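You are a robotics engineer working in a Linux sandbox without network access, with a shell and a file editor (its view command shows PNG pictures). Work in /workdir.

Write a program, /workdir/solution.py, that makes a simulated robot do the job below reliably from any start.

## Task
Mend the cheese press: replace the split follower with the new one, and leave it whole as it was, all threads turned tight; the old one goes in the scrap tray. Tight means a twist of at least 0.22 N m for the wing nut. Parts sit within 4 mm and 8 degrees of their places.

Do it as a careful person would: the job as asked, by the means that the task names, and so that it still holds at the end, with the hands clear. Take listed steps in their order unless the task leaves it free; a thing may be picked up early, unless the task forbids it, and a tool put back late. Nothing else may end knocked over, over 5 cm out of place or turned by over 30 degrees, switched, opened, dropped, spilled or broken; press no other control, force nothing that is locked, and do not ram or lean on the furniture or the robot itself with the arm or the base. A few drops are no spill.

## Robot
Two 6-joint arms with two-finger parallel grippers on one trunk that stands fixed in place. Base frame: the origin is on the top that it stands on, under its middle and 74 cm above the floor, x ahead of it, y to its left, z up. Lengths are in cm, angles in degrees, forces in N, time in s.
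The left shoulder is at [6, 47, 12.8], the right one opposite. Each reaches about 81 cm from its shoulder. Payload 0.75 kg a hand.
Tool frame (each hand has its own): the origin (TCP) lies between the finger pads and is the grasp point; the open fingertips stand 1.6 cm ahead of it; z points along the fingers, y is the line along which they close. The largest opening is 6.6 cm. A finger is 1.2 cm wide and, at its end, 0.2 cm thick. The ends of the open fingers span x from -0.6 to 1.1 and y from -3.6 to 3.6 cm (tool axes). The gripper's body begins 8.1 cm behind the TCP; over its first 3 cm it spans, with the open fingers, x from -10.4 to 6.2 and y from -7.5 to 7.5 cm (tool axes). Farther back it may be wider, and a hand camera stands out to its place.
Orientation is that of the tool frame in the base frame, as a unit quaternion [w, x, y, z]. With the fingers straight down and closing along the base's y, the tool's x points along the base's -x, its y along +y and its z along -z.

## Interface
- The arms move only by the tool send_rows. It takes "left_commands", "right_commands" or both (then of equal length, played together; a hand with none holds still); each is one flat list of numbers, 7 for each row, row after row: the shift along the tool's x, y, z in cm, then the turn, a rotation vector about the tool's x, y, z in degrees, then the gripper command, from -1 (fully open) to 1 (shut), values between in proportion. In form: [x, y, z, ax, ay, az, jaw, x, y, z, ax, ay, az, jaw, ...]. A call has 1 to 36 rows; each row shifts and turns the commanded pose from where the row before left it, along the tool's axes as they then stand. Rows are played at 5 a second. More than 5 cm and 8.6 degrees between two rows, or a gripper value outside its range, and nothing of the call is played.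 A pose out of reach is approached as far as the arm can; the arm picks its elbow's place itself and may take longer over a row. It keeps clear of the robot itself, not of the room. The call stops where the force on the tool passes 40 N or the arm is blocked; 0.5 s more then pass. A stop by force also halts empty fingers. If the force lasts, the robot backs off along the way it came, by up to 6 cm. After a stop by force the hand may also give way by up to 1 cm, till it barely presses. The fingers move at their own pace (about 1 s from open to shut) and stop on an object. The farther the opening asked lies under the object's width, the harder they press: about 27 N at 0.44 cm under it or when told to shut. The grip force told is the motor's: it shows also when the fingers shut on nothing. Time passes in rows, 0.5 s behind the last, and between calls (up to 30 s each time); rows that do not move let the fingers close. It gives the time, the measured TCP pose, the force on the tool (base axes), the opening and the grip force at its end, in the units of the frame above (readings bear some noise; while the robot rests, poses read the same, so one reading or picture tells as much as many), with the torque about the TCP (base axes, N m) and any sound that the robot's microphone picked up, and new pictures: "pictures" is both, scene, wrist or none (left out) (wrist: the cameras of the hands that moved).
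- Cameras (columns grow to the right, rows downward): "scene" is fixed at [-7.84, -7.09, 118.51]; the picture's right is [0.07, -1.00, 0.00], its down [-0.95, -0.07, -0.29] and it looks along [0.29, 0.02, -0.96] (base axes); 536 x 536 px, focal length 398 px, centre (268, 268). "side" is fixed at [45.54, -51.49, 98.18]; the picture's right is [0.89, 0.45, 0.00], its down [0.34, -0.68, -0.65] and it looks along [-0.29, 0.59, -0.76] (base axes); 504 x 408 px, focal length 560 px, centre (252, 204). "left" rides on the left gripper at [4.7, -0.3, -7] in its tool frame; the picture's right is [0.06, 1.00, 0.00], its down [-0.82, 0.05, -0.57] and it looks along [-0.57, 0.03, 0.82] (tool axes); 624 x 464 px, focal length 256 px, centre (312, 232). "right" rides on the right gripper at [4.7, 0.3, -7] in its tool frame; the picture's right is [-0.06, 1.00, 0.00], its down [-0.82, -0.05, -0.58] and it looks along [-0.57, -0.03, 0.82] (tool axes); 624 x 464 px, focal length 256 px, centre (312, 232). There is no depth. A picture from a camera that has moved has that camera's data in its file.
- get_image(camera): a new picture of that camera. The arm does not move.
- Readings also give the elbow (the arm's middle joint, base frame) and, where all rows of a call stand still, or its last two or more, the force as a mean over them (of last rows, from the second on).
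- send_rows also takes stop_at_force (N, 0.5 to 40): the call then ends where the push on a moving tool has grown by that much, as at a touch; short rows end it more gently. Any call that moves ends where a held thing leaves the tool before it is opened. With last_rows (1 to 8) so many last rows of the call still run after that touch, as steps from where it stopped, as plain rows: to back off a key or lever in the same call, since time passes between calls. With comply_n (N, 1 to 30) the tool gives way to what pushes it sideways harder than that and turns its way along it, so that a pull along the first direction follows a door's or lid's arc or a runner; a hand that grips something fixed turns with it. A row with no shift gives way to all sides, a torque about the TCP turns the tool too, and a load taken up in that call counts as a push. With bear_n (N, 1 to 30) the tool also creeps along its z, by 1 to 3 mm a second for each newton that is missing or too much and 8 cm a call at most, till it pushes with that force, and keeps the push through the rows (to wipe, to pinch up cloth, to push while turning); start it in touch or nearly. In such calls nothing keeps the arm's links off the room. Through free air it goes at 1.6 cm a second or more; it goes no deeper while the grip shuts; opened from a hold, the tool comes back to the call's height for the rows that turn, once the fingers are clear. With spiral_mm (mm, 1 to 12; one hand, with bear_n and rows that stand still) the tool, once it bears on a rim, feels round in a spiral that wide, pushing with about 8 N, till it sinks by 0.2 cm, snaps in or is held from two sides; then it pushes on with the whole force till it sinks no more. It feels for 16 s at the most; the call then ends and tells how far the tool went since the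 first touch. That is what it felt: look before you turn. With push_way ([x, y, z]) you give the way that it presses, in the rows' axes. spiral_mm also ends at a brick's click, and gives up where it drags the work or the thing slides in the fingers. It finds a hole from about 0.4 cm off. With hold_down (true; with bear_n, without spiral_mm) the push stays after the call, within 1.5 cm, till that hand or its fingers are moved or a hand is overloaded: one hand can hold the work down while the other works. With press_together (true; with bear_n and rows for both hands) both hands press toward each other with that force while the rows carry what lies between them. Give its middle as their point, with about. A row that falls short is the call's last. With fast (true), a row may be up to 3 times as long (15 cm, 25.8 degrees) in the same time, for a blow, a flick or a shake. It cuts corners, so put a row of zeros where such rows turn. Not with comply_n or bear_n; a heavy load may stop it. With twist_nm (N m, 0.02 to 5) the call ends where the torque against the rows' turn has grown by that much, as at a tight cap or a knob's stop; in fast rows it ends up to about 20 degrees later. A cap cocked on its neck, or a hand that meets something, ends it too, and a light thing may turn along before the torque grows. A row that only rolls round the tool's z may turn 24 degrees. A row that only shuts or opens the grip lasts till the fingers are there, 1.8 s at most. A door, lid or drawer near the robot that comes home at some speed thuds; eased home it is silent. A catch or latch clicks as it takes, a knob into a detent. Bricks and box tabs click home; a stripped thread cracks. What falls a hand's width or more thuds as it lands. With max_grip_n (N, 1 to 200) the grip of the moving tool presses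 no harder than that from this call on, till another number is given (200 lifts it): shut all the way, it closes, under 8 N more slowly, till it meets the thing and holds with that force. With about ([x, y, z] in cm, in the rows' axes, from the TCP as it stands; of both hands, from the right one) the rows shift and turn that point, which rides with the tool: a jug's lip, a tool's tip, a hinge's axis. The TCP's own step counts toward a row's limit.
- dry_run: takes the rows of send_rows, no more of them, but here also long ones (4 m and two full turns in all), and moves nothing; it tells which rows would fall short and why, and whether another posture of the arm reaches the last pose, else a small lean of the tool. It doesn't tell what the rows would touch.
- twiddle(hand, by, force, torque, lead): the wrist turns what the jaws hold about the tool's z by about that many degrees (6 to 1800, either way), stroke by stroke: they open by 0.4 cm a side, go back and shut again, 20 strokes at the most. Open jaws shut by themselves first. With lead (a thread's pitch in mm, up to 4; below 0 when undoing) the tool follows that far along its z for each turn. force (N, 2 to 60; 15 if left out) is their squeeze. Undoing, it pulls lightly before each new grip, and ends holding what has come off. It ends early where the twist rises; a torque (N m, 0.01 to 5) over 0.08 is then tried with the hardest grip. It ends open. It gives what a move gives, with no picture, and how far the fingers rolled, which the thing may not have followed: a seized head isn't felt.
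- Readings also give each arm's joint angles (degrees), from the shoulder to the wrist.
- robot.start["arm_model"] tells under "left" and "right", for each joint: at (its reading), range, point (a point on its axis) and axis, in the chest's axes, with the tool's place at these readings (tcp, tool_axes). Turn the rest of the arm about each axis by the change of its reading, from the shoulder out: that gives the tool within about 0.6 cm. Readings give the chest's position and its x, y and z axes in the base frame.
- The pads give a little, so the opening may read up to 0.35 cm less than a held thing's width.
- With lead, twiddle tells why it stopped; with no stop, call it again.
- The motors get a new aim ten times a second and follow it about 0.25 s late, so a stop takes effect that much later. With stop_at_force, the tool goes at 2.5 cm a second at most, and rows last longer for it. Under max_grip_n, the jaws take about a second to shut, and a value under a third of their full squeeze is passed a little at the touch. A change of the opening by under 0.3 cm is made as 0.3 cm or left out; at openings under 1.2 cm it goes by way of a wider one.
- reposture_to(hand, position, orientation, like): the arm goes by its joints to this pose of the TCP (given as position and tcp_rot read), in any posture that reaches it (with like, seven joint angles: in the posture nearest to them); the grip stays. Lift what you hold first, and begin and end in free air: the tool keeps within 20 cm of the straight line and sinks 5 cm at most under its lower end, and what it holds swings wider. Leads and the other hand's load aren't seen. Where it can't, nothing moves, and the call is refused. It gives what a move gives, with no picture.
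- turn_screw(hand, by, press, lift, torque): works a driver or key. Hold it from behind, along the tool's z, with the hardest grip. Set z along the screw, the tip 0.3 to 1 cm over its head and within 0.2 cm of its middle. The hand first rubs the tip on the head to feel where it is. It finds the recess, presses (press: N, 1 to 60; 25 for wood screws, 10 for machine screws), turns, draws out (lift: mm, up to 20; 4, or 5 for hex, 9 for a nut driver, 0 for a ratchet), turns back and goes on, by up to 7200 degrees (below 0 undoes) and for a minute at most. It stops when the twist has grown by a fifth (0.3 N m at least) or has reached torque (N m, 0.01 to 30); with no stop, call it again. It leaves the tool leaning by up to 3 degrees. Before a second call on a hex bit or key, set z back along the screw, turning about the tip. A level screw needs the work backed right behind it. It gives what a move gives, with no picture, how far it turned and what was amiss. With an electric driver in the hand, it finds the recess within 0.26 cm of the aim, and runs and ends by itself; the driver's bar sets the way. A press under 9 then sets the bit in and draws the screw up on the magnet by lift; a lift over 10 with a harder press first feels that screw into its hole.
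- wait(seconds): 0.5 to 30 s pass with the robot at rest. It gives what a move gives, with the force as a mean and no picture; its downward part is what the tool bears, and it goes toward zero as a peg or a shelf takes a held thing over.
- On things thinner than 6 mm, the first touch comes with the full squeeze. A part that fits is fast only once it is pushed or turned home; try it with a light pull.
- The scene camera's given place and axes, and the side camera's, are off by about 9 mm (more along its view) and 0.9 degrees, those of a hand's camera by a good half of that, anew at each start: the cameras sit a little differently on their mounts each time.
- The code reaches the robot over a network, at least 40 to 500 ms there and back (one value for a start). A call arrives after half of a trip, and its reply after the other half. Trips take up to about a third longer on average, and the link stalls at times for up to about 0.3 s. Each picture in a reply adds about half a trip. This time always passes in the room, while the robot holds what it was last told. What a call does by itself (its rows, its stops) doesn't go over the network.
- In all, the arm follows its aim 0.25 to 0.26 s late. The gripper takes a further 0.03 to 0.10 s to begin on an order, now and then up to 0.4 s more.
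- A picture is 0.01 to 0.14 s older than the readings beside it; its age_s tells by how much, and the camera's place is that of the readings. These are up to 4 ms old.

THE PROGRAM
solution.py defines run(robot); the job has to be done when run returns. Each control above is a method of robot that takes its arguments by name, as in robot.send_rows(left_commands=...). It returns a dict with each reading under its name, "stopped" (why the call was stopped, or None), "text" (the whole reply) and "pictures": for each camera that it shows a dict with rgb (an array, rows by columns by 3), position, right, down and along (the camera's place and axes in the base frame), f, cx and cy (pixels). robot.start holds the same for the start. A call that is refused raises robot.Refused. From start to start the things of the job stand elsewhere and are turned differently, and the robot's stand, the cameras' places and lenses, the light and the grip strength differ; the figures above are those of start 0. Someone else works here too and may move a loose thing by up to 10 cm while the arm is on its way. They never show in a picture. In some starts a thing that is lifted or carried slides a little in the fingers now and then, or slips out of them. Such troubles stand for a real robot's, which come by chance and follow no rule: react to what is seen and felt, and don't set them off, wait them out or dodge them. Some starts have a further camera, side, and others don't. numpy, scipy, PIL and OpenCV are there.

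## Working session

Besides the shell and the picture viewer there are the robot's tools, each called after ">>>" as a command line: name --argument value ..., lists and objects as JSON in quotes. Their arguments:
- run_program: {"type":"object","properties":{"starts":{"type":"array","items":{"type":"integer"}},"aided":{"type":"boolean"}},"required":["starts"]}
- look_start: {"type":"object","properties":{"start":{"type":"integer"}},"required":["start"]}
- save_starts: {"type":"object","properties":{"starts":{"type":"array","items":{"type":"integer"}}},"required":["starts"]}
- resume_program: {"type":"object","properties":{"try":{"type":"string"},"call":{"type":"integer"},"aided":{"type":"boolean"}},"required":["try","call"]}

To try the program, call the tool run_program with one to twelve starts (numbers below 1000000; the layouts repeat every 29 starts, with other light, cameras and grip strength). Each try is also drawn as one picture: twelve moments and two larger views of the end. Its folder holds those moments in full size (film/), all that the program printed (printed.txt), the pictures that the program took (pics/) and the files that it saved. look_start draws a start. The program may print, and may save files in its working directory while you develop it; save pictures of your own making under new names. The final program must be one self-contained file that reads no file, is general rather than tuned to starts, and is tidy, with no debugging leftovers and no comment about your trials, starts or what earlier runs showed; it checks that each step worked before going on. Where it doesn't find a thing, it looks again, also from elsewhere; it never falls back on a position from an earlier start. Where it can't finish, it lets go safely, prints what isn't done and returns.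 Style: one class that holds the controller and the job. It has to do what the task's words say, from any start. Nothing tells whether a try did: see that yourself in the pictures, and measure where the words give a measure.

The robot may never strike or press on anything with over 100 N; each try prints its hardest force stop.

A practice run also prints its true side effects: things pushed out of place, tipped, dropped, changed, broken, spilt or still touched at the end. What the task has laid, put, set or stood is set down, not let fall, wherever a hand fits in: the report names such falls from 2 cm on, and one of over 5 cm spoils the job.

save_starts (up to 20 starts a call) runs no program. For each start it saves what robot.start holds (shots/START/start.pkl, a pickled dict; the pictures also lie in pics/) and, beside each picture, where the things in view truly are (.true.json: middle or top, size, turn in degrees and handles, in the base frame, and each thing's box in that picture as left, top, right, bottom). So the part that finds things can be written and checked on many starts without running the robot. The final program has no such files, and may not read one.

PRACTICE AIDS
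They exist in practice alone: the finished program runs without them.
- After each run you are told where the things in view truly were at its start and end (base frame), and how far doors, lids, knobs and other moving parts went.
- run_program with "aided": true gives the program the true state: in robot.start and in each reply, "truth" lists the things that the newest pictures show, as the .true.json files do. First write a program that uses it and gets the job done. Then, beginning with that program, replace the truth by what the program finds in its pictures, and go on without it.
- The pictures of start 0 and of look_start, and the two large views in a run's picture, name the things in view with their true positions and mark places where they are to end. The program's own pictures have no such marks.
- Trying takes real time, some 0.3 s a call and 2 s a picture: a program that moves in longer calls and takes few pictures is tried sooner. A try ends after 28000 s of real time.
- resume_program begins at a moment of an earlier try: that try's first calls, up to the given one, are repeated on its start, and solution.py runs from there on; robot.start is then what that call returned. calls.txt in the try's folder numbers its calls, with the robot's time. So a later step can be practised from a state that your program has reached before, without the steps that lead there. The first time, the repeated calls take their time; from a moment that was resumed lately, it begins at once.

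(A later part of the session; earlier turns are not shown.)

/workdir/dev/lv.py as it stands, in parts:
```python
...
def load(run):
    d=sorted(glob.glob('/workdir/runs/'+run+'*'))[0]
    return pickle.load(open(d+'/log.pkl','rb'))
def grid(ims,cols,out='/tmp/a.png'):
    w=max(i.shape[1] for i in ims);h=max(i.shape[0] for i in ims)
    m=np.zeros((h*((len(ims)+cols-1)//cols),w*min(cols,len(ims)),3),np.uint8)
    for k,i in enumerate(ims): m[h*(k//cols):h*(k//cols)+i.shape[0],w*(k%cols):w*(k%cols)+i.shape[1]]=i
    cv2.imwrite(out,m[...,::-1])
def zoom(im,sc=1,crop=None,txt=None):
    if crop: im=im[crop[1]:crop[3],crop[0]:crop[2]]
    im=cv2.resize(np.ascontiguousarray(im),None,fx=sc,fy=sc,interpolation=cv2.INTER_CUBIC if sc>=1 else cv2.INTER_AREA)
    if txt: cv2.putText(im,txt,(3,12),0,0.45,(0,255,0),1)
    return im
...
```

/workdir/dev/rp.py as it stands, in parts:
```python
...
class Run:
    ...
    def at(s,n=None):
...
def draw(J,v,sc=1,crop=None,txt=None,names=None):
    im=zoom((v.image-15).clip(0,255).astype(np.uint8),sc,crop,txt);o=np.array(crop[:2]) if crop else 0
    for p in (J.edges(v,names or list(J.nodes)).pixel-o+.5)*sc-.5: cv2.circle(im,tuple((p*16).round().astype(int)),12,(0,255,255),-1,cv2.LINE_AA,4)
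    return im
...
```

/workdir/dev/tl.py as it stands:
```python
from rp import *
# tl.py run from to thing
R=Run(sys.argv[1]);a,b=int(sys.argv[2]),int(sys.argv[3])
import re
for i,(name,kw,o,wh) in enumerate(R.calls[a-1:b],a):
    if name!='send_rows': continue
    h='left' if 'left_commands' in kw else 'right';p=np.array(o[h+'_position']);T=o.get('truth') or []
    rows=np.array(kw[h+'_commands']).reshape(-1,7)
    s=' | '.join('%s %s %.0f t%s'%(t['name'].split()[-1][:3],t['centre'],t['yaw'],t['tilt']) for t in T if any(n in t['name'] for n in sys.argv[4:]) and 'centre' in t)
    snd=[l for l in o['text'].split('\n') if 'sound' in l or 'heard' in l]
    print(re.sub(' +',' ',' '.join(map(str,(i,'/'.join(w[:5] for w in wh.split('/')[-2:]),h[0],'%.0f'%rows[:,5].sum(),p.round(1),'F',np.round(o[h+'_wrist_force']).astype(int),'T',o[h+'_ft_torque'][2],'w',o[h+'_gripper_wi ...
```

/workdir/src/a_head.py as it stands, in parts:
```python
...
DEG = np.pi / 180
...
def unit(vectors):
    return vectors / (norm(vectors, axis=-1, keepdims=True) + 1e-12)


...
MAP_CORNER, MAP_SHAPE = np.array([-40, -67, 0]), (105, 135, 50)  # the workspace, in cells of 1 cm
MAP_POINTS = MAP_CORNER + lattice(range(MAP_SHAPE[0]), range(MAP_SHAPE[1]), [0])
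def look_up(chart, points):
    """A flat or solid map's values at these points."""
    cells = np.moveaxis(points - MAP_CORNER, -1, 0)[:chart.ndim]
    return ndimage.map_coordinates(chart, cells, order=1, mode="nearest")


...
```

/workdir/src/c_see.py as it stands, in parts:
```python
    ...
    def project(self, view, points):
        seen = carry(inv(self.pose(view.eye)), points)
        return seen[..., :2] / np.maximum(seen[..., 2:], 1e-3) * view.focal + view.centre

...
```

```bash
cd /workdir; export OMP_NUM_THREADS=1; grep -E "^ *(FIT|SEARCH|TAKE|!!!!|[0-9]+ t)" runs/039_start1085/printed.txt | awk '{n=($1+0>0)?$1:(($2+0>0)?$2:$3)} n>=424 && n<=444' | cut -c1-230; cd dev; python3 tl.py 039_start1085 420 446 'pusher block' | tail -22; python3 - <<'EOF'
from rp import *
R=Run('039_start1083');last=None
for i,c in enumerate(R.calls,1):
    t=[t['centre'] for t in (c[2].get('truth') or []) if t['name']=='leaflet']
    if t and t!=last: print(i,c[3],t,c[2].get('left_position'),c[2].get('right_position'));last=t
EOF
grep -E "^ *(FIT|SEARCH|TAKE|!!!!|[0-9]+ t)" ../runs/039_start1112/printed.txt | awk '{n=($1+0>0)?$1:(($2+0>0)?$2:$3)} n>=297 && n<=304' | cut -c1-230
```

```text
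  SEARCH 424 put/seek/look_for/find block 0.74  | block [-0.53 -0.31 -0.  ] | base [-0.23  0.48 -0.05] y-0.5
  SEARCH 424 put/seek/look_for/find block 0.39  | block [-0.48 -0.19 -0.08] tilt 90.0/0 | base [-0.23  0.48 -0.05] y-0.6
TAKE 425 block ('right', 90, 0) (90, 0) to base [ 0.   0.  10.2] tilt 0
426 t891 take/reach/travel/dropping r 7 [ 36.1  -35.22  11.58] F [3.7 3.1 1.8] Tz -0.05 w 6.59 
  FIT 427 bring/take {'bar': 0.97, 'block': 0.79, 'right': 1.0}  | bar [-0.39 -0.31  0.04] y-1.2 | block [-0.53 -0.33 -0.  ]
429 t893 bring/take/move/dropping r 4 [ 36.   -35.27   7.22] F [-4.3 -0.7  0.6] Tz 0.05 w 6.59 
  FIT 430 bring/take {'bar': 0.82, 'block': 0.81, 'right': 1.0}  | bar [-0.34 -0.29  0.04] y-1.2 | block [-0.5  -0.31 -0.  ]
431 t895 take/settle/move/dropping r 4 [ 36.   -35.3    4.55] F [ 2.1  1.6 -0.7] Tz -0.02 w 6.59 
432 t896 bring/take/grip/dropping r 2 [ 36.02 -35.31   4.55] F [-1.2 -0.1  0. ] Tz 0.1 w 4.64 
  FIT 433 bring/take {'bar': 0.62, 'block': 0.77, 'right': 0.95}  | bar [-0.32 -0.28  0.04] y-1.1 | block [-0.5  -0.26  0.  ]
434 t899 take/rise/move/dropping r 7 [ 35.98 -35.3    6.3 ] F [ 0.6  0.5 -2.4] Tz -0.04 w 4.64 
435 t901 insert/reach/travel/dropping r 30 [ 36.02 -35.53  14.99] F [2.6 1.2 2.8] Tz -0.04 w 0.0 STOP stopped in row 5 (right hand): the held thing left the tool; the commanded pose is now the measured one
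!!!! Setback 435 the block slipped out of the fingers
436 t903 back_off/grip/dropping r 2 [ 36.02 -35.53  14.98] F [2.7 0.  1.4] Tz -0.03 w 6.59 
437 t905 back_off/rise/move/dropping r 7 [ 36.11 -35.52  18.82] F [6.1 2.9 1.4] Tz 0.01 w 6.59 
438 t908 look_for/reach/travel/dropping r 8 [ 32.37 -37.53  14.63] F [3.2 0.8 2.6] Tz -0.04 w 6.59 
  SEARCH 439 seek/look_for/find block 0.44  | block [-0.77 -1.41 -0.6 ] tilt 0.0/67 | base [-0.24  0.53 -0.05] y-0.7
  SEARCH 439 seek/look_for/find block 0.43  | block [-0.78 -0.36 -0.68] tilt 90.0/67 | base [-0.24  0.54 -0.05] y-0.7
440 t914 look_for/reach/travel/dropping r 6 [ 30.53 -33.08  14.53] F [ 1.2  1.4 -0.1] Tz 0.02 w 6.59 
  SEARCH 441 seek/look_for/find block 0.40  | block [-1.08 -1.24 -0.6 ] tilt 0.0/67 | base [-0.01  0.54 -0.05] y-0.7
  SEARCH 441 seek/look_for/find block 0.34  | block [-0.16 -0.47 -0.68] tilt 90.0/67 | base [-0.02  0.54 -0.05] y-0.7
442 t921 look_for/reach/travel/dropping r 11 [ 32.33 -34.45  14.39] F [-2.3  0.2 -0.8] Tz -0.05 w 6.59 
  SEARCH 443 seek/look_for/find block 0.34  | block [-0.42 -1.26 -0.6 ] tilt 0.0/67 | base [-0.07  0.18 -0.05] y-1.0
  SEARCH 443 seek/look_for/find block 0.50  | block [-0.47 -0.27 -0.68] tilt 90.0/67 | base [-0.07  0.19 -0.05] y-1.0
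TAKE 444 block ('right', 180, 31) (180, -31) to None [ 32. -36.   0.] tilt 90
420 move/dropp r 0 [33.3 -35.8 7.2] F [1 1 -3] T -0.06 w 6.59 | blo [35.5 -35.5 2.5] -80 t0 
421 trave/dropp r -14 [30.7 -37.5 14.8] F [4 2 0] T -0.01 w 6.59 | blo [35.5 -35.5 2.5] -80 t0 
423 trave/dropp r -0 [32.5 -37.5 14.6] F [-4 -1 -2] T 0.01 w 6.59 | blo [35.5 -35.5 2.5] -80 t0 
426 trave/dropp r 15 [36.1 -35.2 11.6] F [4 3 2] T -0.05 w 6.59 | blo [35.5 -35.5 2.5] -80 t0 
429 move/dropp r -0 [36. -35.3 7.2] F [-4 -1 1] T 0.05 w 6.59 | blo [35.5 -35.5 2.5] -80 t0 
431 move/dropp r -0 [36. -35.3 4.6] F [2 2 -1] T -0.02 w 6.59 | blo [35.5 -35.5 2.5] -80 t0 
432 grip/dropp r 0 [36. -35.3 4.6] F [-1 0 0] T 0.1 w 4.64 | blo [35.5 -35.6 2.5] -81 t0 
434 move/dropp r 0 [36. -35.3 6.3] F [1 0 -2] T -0.04 w 4.64 | blo [35.4 -35.5 4.3] -80 t0 
435 trave/dropp r -74 [36. -35.5 15. ] F [3 1 3] T -0.04 w 0.0 | blo [33.6 -30.0 3.1] -114 t67 stopped in row 5 (right hand): the held thing left the tool; the commanded pose is now the
436 grip/dropp r 0 [36. -35.5 15. ] F [3 0 1] T -0.03 w 6.59 | blo [33.6 -30.0 3.1] -114 t67 
437 move/dropp r 0 [36.1 -35.5 18.8] F [6 3 1] T 0.01 w 6.59 | blo [33.6 -30.0 3.1] -114 t67 
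438 trave/dropp r -15 [32.4 -37.5 14.6] F [3 1 3] T -0.04 w 6.59 | blo [33.6 -30.0 3.1] -114 t67 
440 trave/dropp r -0 [30.5 -33.1 14.5] F [1 1 0] T 0.02 w 6.59 | blo [33.6 -30.0 3.1] -114 t67 
442 trave/dropp r -45 [32.3 -34.4 14.4] F [-2 0 -1] T -0.05 w 6.59 | blo [33.6 -30.0 3.1] -114 t67 
445 trave/dropp r 67 [33. -29.4 10.9] F [-1 -2 1] T -0.03 w 6.59 | blo [33.6 -30.0 3.1] -114 t67 
1 survey/calibrate_camera/roll/dropping [[24.8, 19.2, 13.3]] [30.06, 47.04, 32.54] [25.61, -39.73, 35.23]
252 put/reach/travel/dropping [[25.3, 20.2, 13.3]] [30.7, 47.5, 30.99] [16.69, -4.91, 6.18]
274 take/rise/move/dropping [[25.3, 20.3, 13.3]] [16.73, -5.47, 4.16] [30.51, -47.34, 31.32]
275 put/reach/travel/dropping [[25.3, 20.5, 13.3]] [0.77, 23.22, 6.89] [30.51, -47.35, 31.33]
297 t678 take/rise/move/dropping l 6 [ 16.74 -13.18   4.14] F [-0.5  1.4 -2.8] Tz -0.02 w 2.05 
298 t687 put/reach/travel/dropping l 36 [ 1.01 23.58  9.4 ] F [ 0.8 -1.1  4.4] Tz -0.11 w 2.05 
299 t688 put/reach/travel/dropping l 3 [ 0.83 23.6   7.09] F [0.5 2.1 1.8] Tz 0.0 w 2.05 
  FIT 300 bring/put {'base': 0.01, 'left': 0.73, 'new fo': 0.83, 'split ': 0.71, 'tray': 0.25}  | base [-0.39  0.22 -0.06] y0.5 | new follower [-0.32  0.08 -0.05] | split follower [-0.39  0.    0.04] tilt 1.1/1 | tray [-0.32  0.54
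  FIT 300 bring/put/refit {'base': 0.01, 'left': 0.75, 'new fo': 0.83, 'split ': 0.71, 'tray': 0.29}  | base [-0.39  0.23 -0.06] y0.5 | new follower [-0.32  0.09 -0.05] | split follower [-0.39  0.    0.03] tilt 1.1/1 | tray [-0.32
  SEARCH 300 bring/put/search_nearby tray 0.42  | tray [-0.3  -0.18 -0.  ] | base [-0.38  0.23 -0.06] y0.5
!!!! Setback 300 the tray isn't seen where it should be
301 t693 back_off/rise/move/dropping l 7 [ 0.82 23.77 10.9 ] F [-1.   2.8 -0.9] Tz -0.08 w 2.05 
302 t695 put/reach/travel/dropping l 6 [ 0.96 23.64  6.88] F [ 0.3  0.1 -2.7] Tz 0.09 w 2.05 
  FIT 303 bring/put {'base': 0.09, 'left': 0.75, 'new fo': 0.94, 'split ': 0.68, 'tray': 0.21}  | base [-0.42  0.2  -0.06] y0.6 | new follower [-0.33  0.06 -0.05] | split follower [-0.38 -0.03  0.05] | tray [-0.3   0.55 -0.  ]
  FIT 303 bring/put/refit {'base': 0.08, 'left': 0.75, 'new fo': 0.94, 'split ': 0.68, 'tray': 0.27}  | base [-0.42  0.21 -0.06] y0.6 | new follower [-0.33  0.07 -0.05] | split follower [-0.38 -0.04  0.05] | tray [-0.3   0.53 -0. 
  SEARCH 303 bring/put/search_nearby tray 0.57  | tray [-0.29  0.03 -0.01] | base [-0.4   0.21 -0.06] y0.6
304 t699 put/lower/move/dropping l 6 [ 0.93 22.97  6.02] F [ 1.1 -2.6 -2.3] Tz -0.08 w 2.05 
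```

```bash
cd /workdir/dev; export OMP_NUM_THREADS=1; grep -E "^ *(TAKE|!!!!|[0-9]+ t)" ../runs/039_start1083/printed.txt | awk '{n=($1+0>0)?$1:(($2+0>0)?$2:$3)} n>=238 && n<=276' | cut -c1-150; python3 - <<'EOF'
from rp import *
ims=[]
for r in ('039_start1083','039_start1112','038_start1054'):
    R=Run(r);n=[s[0] for s in R.snaps if s[1]=='scene'][1];J,v=R.at(n);E,_=R.at()
    im=zoom((v.image-15).clip(0,255).astype(np.uint8),2,(40,100,440,400),r)
    c=(E.clutter>0)&(E.clutter<45);c=c&~ndimage.binary_erosion(c)
    for p in (J.project(v,MAP_POINTS[c.ravel()])-(40,100))*2: cv2.circle(im,tuple(p.round().astype(int)),2,(0,255,255),-1)
    ims.append(im)
    c=(E.clutter>0)&(E.clutter<45);P=MAP_POINTS[c.ravel()];print(r,P.min(0),P.max(0),[(x,P[P[:,0]==x][:,1].min(),E.clutter[int(x)+40][c[int(x)+40]].max().round()) for x in np.unique(P[:,0])[::3]])
R=Run('039_start1083')
for n in [s[0] for s in R.snaps if 251<s[0]<275][:3]:
    J,v=R.at(n);ims.append(cv2.resize(draw(J,v,1,None,str(n)),(800,600)))
grid(ims,3)
EOF
```

```text
238 t491 put/rise/move/dropping r 5 [ 25.54 -42.89   8.31] F [ 4.3 -0.1 -3.1] Tz -0.04 w 6.57 
TAKE 239 split follower ('right', 330, 0) (330, 0) to None [17. -5.  0.] tilt 0
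240 t498 bring/take/grip/dropping r 2 [ 25.52 -42.88   8.35] F [ 3.4  0.2 -2.4] Tz -0.04 w 4.96 
241 t503 take/reach/travel/dropping r 21 [  1.14 -20.01  18.67] F [-0.3  1.4  0.4] Tz -0.02 w 4.96 
243 t505 bring/take/move/dropping r 4 [  1.16 -19.94  14.  ] F [-1.   1.7  1.6] Tz 0.05 w 4.96 
245 t508 take/settle/move/dropping r 4 [  1.13 -19.84  11.75] F [-0.2  3.1 -0.7] Tz -0.05 w 4.96 
246 t509 take/settle/move/dropping r 3 [  1.15 -19.78  11.75] F [-1.9  9.7  0.6] Tz 0.06 w 4.96 
247 t510 take/settle/move/dropping r 3 [  1.1  -19.87  11.9 ] F [ 0.9  1.7 -1.8] Tz 0.0 w 4.96 
248 t512 bring/take/grip/dropping r 2 [  1.08 -19.87  11.9 ] F [-0.5  3.1 -0.4] Tz -0.05 w 2.07 
250 t516 take/rise/move/dropping r 10 [  1.09 -19.96  15.69] F [-0.5 -2.7 -3.1] Tz 0.07 w 2.07 
252 t524 put/reach/travel/dropping r 36 [16.69 -4.91  6.18] F [1.2 3.3 0.2] Tz -0.04 w 2.07 
254 t527 put/lower/move/dropping r 5 [16.49 -4.85  5.29] F [ 0.3  3.8 -0.3] Tz 0.04 w 2.07 
255 t529 put/lower/move/dropping r 5 [16.52 -4.87  4.41] F [0.9 4.7 0.2] Tz 0.03 w 2.07 
256 t530 put/lower/move/dropping r 5 [16.57 -4.88  3.54] F [ 1.   0.1 -1.5] Tz 0.06 w 2.07 
257 t532 put/lower/move/dropping r 5 [16.62 -4.81  2.95] F [2.1 7.  5.4] Tz -0.02 w 2.09 
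259 t535 bring/put/grip/dropping r 2 [16.61 -4.8   2.96] F [-2.2 -4.7  0.1] Tz 0.07 w 4.98 
260 t537 put/rise/move/dropping r 5 [16.62 -4.77  6.1 ] F [ 0.8  3.5 -1.4] Tz 0.01 w 4.98 
TAKE 261 split follower ('left', 330, 0) (330, 0) to tray [-0.   0.   0.4] tilt 0
262 t544 bring/take/grip/dropping l 2 [30.7  47.49 30.99] F [1.5 0.9 1.2] Tz -0.01 w 5.0 
263 t552 reach/rest/travel/dropping r 36 [ 30.9 -40.3  31.4] F [8.8 1.6 5.6] Tz 0.0 w 4.98 
264 t555 reach/rest/travel/dropping r 9 [ 30.51 -47.29  31.2 ] F [-0.7  0.4 -3.5] Tz 0.04 w 4.98 
265 t563 take/reach/travel/dropping l 36 [17.3  -5.46 11.24] F [  5.1 -17.6   2.7] Tz -0.03 w 5.0 
266 t565 take/reach/travel/dropping l 3 [17.29 -5.32  8.46] F [ 0.9 -6.3  1.5] Tz -0.02 w 5.0 
268 t567 bring/take/move/dropping l 4 [16.65 -5.61  4.47] F [ 1.3 -5.2 -0.5] Tz 0.04 w 5.0 
270 t569 take/settle/move/dropping l 4 [16.72 -5.64  2.63] F [-0.2  0.2 -0.8] Tz 0.02 w 5.01 
271 t571 take/settle/move/dropping l 3 [16.75 -5.69  2.65] F [-0.1 -1.6 -0.6] Tz 0.03 w 5.0 
272 t572 bring/take/grip/dropping l 2 [16.76 -5.72  2.64] F [  4.  -14.5   2.4] Tz 0.05 w 2.09 
274 t575 take/rise/move/dropping l 6 [16.73 -5.47  4.16] F [ 0.8 -0.7 -2.6] Tz 0.05 w 2.07 
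275 t583 put/reach/travel/dropping l 34 [ 0.77 23.22  6.89] F [0.1 0.4 0.7] Tz 0.04 w 2.07 
039_start1083 [15. -6.  0.] [43. 42.  0.] [(np.float64(15.0), np.float64(14.0), np.float64(22.0)), (np.float64(18.0), np.float64(14.0), np.float64(27.0)), (np.float64(21.0), np.float64(2.0), np.float64(27.0)), (np.float64(24.0), np.float64(1.0), np.float64(27.0)), (np.float64(27.0), np.float64(1.0), np.float64(27.0)), (np.float64(30.0), np.float64(1.0), np.float64(27.0)), (np.float64(33.0), np.float64(-2.0), np.float64(27.0)), (np.float64(36.0), np.float64(-6.0), np.float64(27.0)), (np.float64(39.0), np.float64(-6.0), np.float64(27.0)), (np.float64(42.0), np.float64(-6.0), np.float64(27.0))]
039_start1112 [14. -9.  0.] [42. 42.  0.] [(np.float64(14.0), np.float64(-1.0), np.float64(14.0)), (np.float64(17.0), np.float64(-1.0), np.float64(27.0)), (np.float64(20.0), np.float64(-1.0), np.float64(27.0)), (np.float64(23.0), np.float64(-1.0), np.float64(27.0)), (np.float64(26.0), np.float64(-2.0), np.float64(27.0)), (np.float64(29.0), np.float64(-5.0), np.float64(27.0)), (np.float64(32.0), np.float64(-7.0), np.float64(27.0)), (np.float64(35.0), np.float64(-8.0), np.float64(27.0)), (np.float64(38.0), np.float64(-9.0), np.float64(27.0)), (np.float64(41.0), np.float64(14.0), np.float64(27.0))]
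038_start1054 [14. -6.  0.] [40. 42.  0.] [(np.float64(14.0), np.float64(-1.0), np.float64(18.0)), (np.float64(17.0), np.float64(-1.0), np.float64(27.0)), (np.float64(20.0), np.float64(-2.0), np.float64(27.0)), (np.float64(23.0), np.float64(-2.0), np.float64(27.0)), (np.float64(26.0), np.float64(-3.0), np.float64(27.0)), (np.float64(29.0), np.float64(-4.0), np.float64(27.0)), (np.float64(32.0), np.float64(-5.0), np.float64(27.0)), (np.float64(35.0), np.float64(-6.0), np.float64(27.0)), (np.float64(38.0), np.float64(4.0), np.float64(27.0))]
```

View /tmp/a.png

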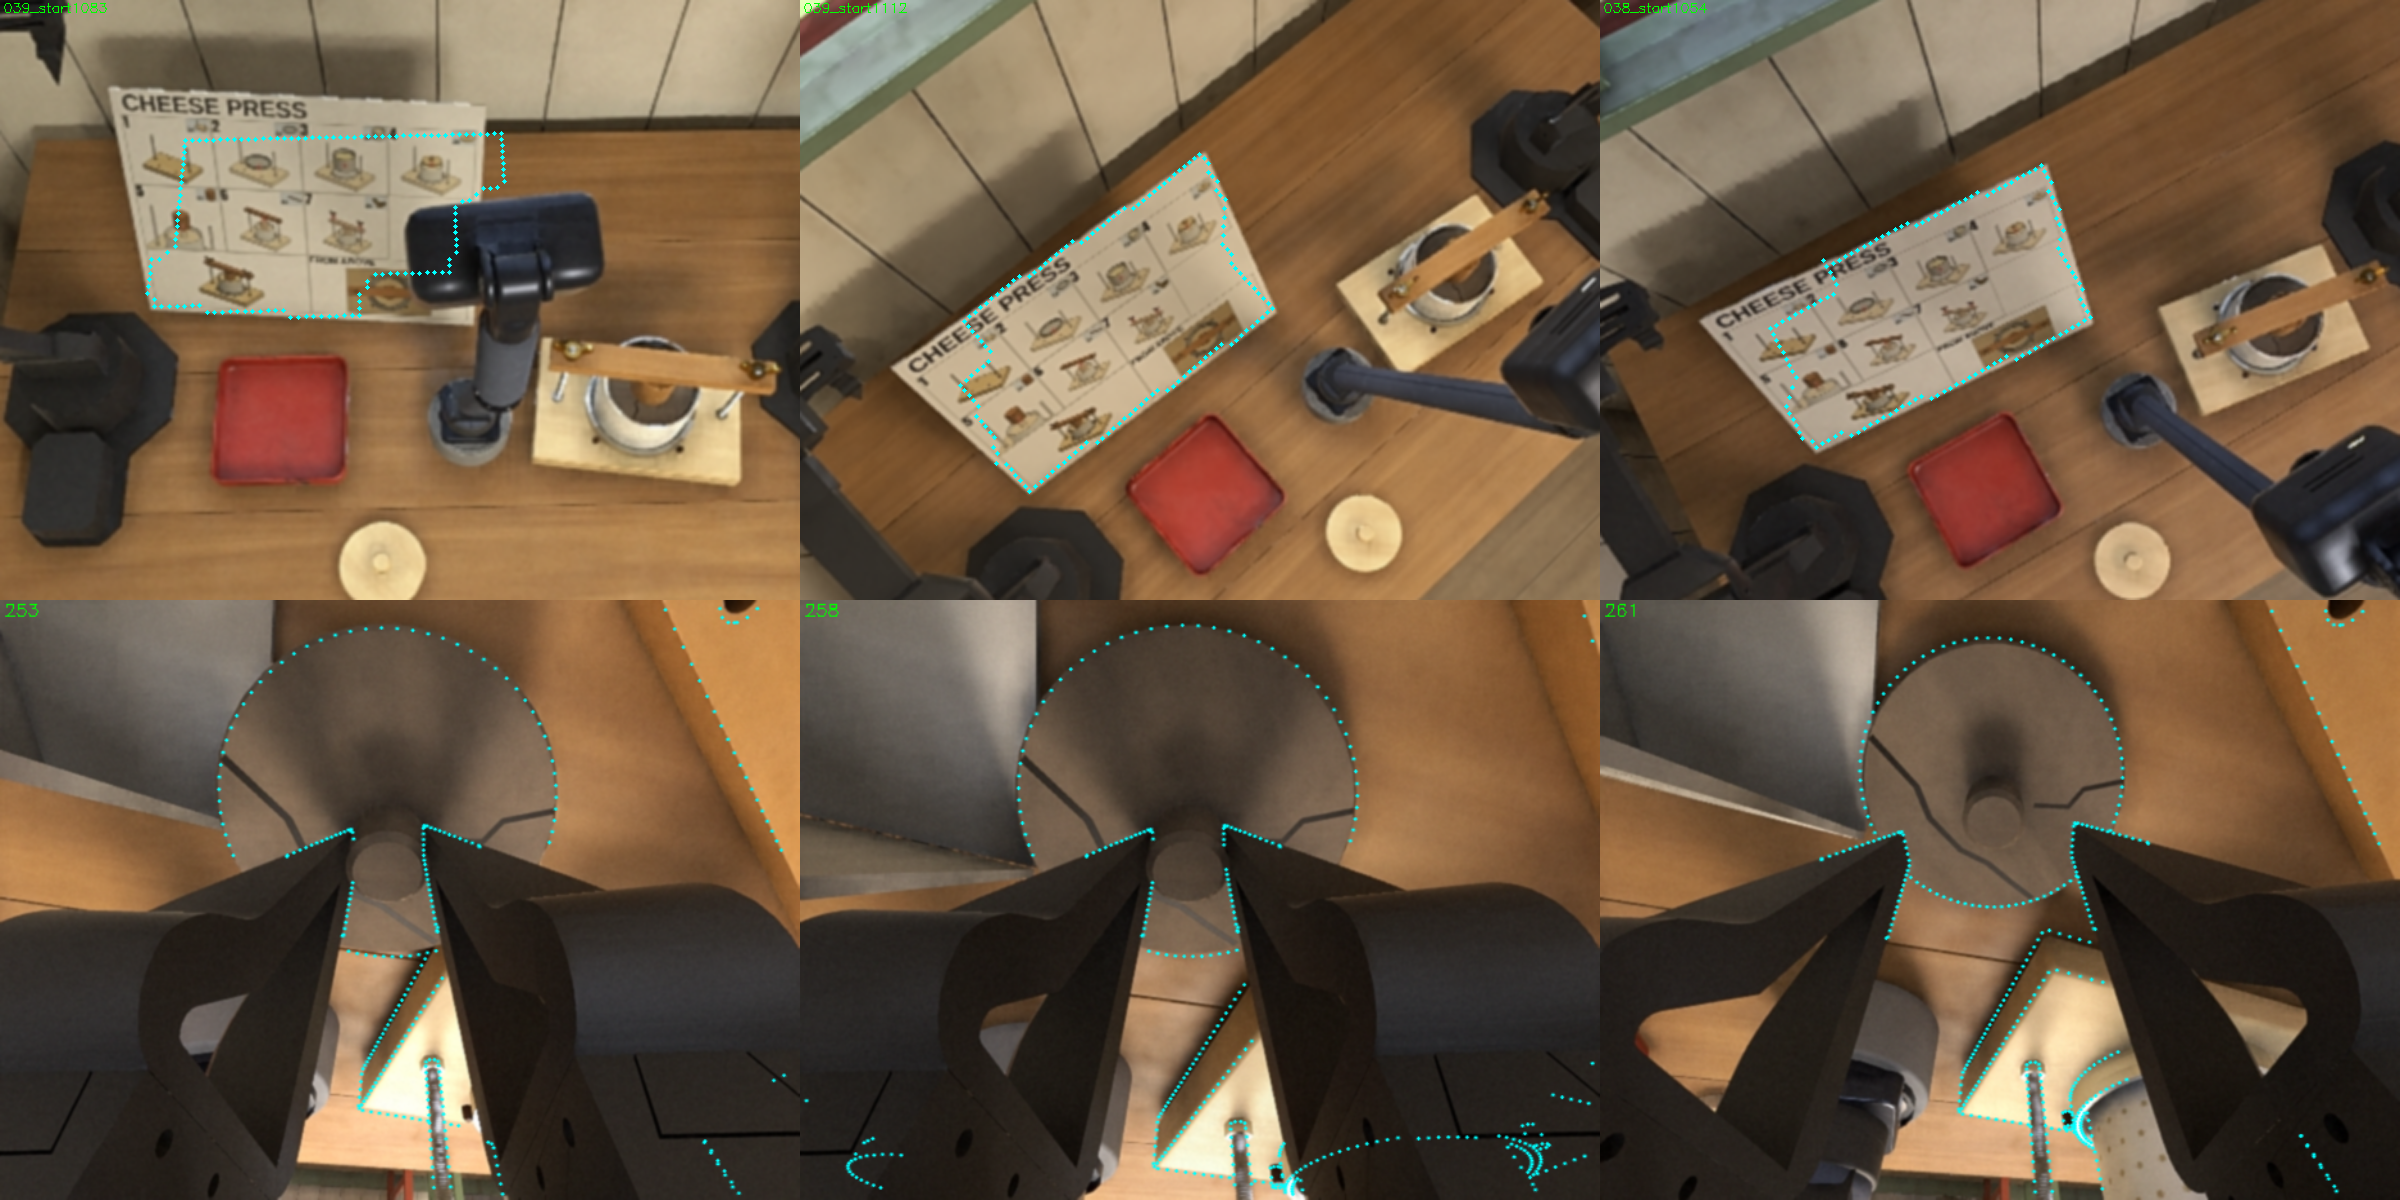

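```bash
cd /workdir/dev; export OMP_NUM_THREADS=1; cat > lm.py <<'EOF'
from rp import *
LF={}
allr=[d.split('/')[-1] for d in sorted(glob.glob('/workdir/runs/03*')) if glob.glob(d+'/log.pkl')]
data=[]
for r in allr:
    R=Run(r);k=int(r.split('start')[1])%29
    t=[t for c in R.calls for t in (c[2].get('truth') or []) if t['name']=='leaflet'][:1]
    if t: LF.setdefault(k,t[0])
    J,_=R.at();data.append((r,k,J.clutter,J.table))
pickle.dump((LF,data),open('/tmp/lm.pkl','wb'));print(LF[10],LF[0])
EOF
python3 lm.py; cat > lm2.py <<'EOF'
from rp import *
LF,data=pickle.load(open('/tmp/lm.pkl','rb'))
def foot(t):
    a=t['yaw']*DEG;u=np.array([np.cos(a),np.sin(a),0]);n=np.array([-u[1],u[0],0]);c=np.array(t['centre'])*(1,1,0)
    n=n*np.sign(-c@n);return c+n*10+np.linspace(-19.5,19.5,40)[:,None]*u
if __name__=='__main__':
  for r,k,c,t in data:
    if k not in LF: continue
    d=look_up(ndimage.distance_transform_edt(c==0),foot(LF[k]))
    if d.max()>2.5: print(r,k,'max miss %.1f'%d.max(),'median %.1f'%np.median(d),'n>2',(d>2).sum())
  print(len(data))
EOF
python3 lm2.py
```

```text
{'name': 'leaflet', 'centre': [24.8, 19.2, 13.3], 'size': [42.0, 19.3, 26.5], 'yaw': -94.0, 'tilt': 0, 'foot_top_z': [0.0, 26.5]} {'name': 'leaflet', 'centre': [-20.6, 8.5, 13.3], 'size': [42.0, 19.3, 26.5], 'yaw': 97.0, 'tilt': 0, 'foot_top_z': [0.0, 26.5]}
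030_start108 21 max miss 6.1 median 5.1 n>2 27
030_start116 0 max miss 2.5 median 1.3 n>2 6
030_start125 9 max miss 8.4 median 3.8 n>2 24
030_start131 15 max miss 5.2 median 2.0 n>2 20
030_start137 21 max miss 7.1 median 3.2 n>2 23
030_start138 22 max miss 9.0 median 2.5 n>2 22
030_start139 23 max miss 8.8 median 2.1 n>2 20
030_start155 10 max miss 13.4 median 0.9 n>2 12
031_start118 2 max miss 4.6 median 1.4 n>2 3
033_start1018 3 max miss 5.7 median 2.3 n>2 21
034_start1017 2 max miss 5.7 median 4.7 n>2 40
034_start1027 12 max miss 20.4 median 4.9 n>2 24
035_start1031 16 max miss 8.7 median 1.3 n>2 11
037_start1052 8 max miss 2.6 median 1.9 n>2 17
038_start1052 8 max miss 2.6 median 1.9 n>2 17
039_start1079 6 max miss 7.2 median 1.4 n>2 12
039_start1083 10 max miss 7.7 median 0.8 n>2 12
93
```

```bash
cd /workdir/dev; export OMP_NUM_THREADS=1; cat > lm3.py <<'EOF'
from lm2 import *
ims=[]
def corners(t):
    f=foot(t);u=unit(f[-1]-f[0]);n=np.array([-u[1],u[0],0]);n*=np.sign(n@(np.array(t['centre'])-f.mean(0)));c=np.array(t['centre'])*(1,1,0)
    return [c+a*21*u+b*9.65*n for a,b in ((-1,-1),(1,-1),(1,1),(-1,1))]
def show(r,k,c,t,extra=None):
    im=np.zeros((*c.shape,3),np.uint8);im[t]=(200,140,85);im[(c>0)&(c<45)]=255;im[c>45]=(90,90,200)
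    if extra is not None: im[extra&(c==0)]=(255,0,255)
    im=cv2.resize(im,None,fx=3,fy=3,interpolation=0)
    cv2.polylines(im,[np.array([((p-MAP_CORNER)[1::-1]+.5)*3 for p in corners(LF[k])]).astype(np.int32)],True,(255,0,0),1)
    im=im[::-1,::-1].copy();cv2.putText(im,r,(2,14),0,.5,(0,255,0));return im
if __name__=='__main__':
  for r,k,c,t in data:
    d=look_up(ndimage.distance_transform_edt(c==0),foot(LF[k]))
    if d.max()>4: ims.append(show(r,k,c,t))
  grid(ims,5)
EOF
python3 lm3.py
```

```text
(no output)
```

View /tmp/a.png

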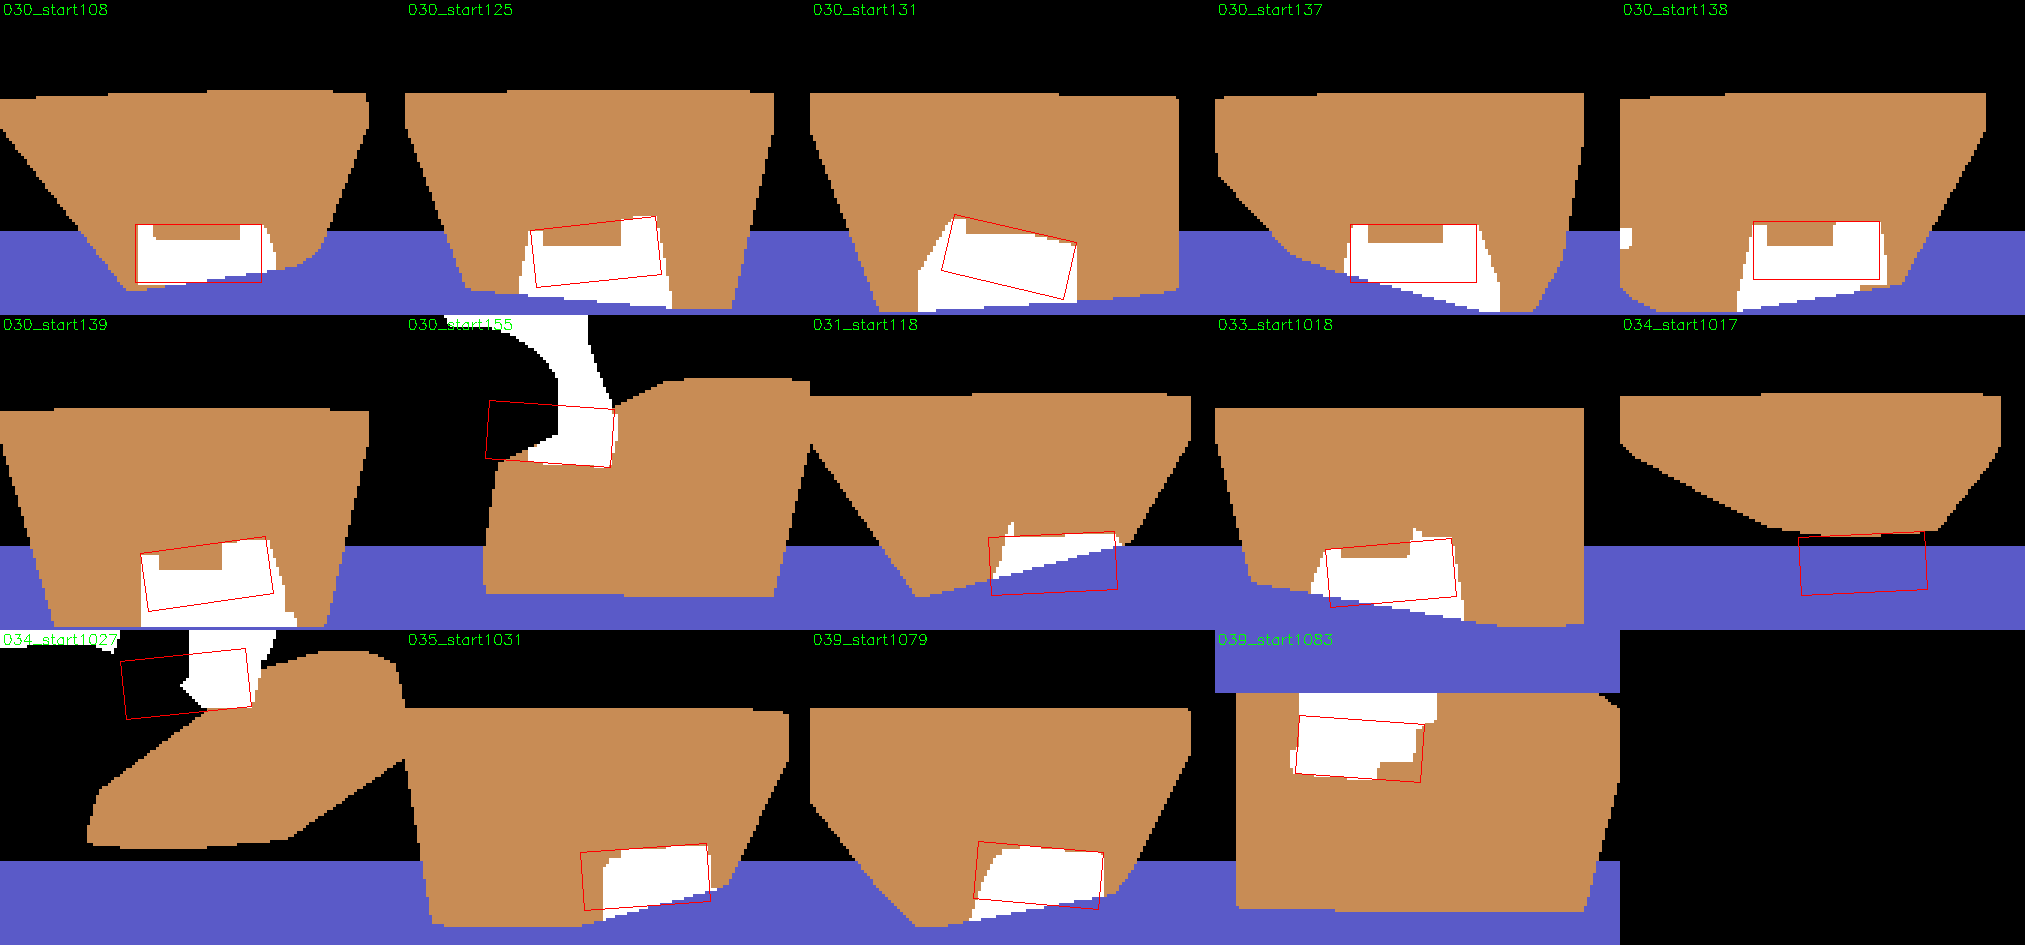

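```bash
cd /workdir; ls; wc -l src/*.py; cat dev/build.sh; ls runs 2>/dev/null | tail -5
```

```text
dev
pics
runs
shots
solution.py
src
src_bak_012
src_bak_013
src_bak_016
src_bak_019
src_bak_020
src_bak_030
src_bak_031
src_bak_032
src_bak_034
src_bak_035
src_bak_036
src_bak_037
src_bak_038
start0
  389 src/a_head.py
  167 src/b_model.py
  251 src/c_see.py
  220 src/d_map.py
  144 src/e_move.py
  373 src/f_job.py
 1544 total
#!/bin/bash
cd /workdir
cat src/[a-z]_*.py > solution.py
[ "$1" = final ] || cat dev/harness.py >> solution.py
python3 -c "import solution" && rm -rf __pycache__
039_start1084
039_start1085
039_start1086
039_start1087
039_start1112
```

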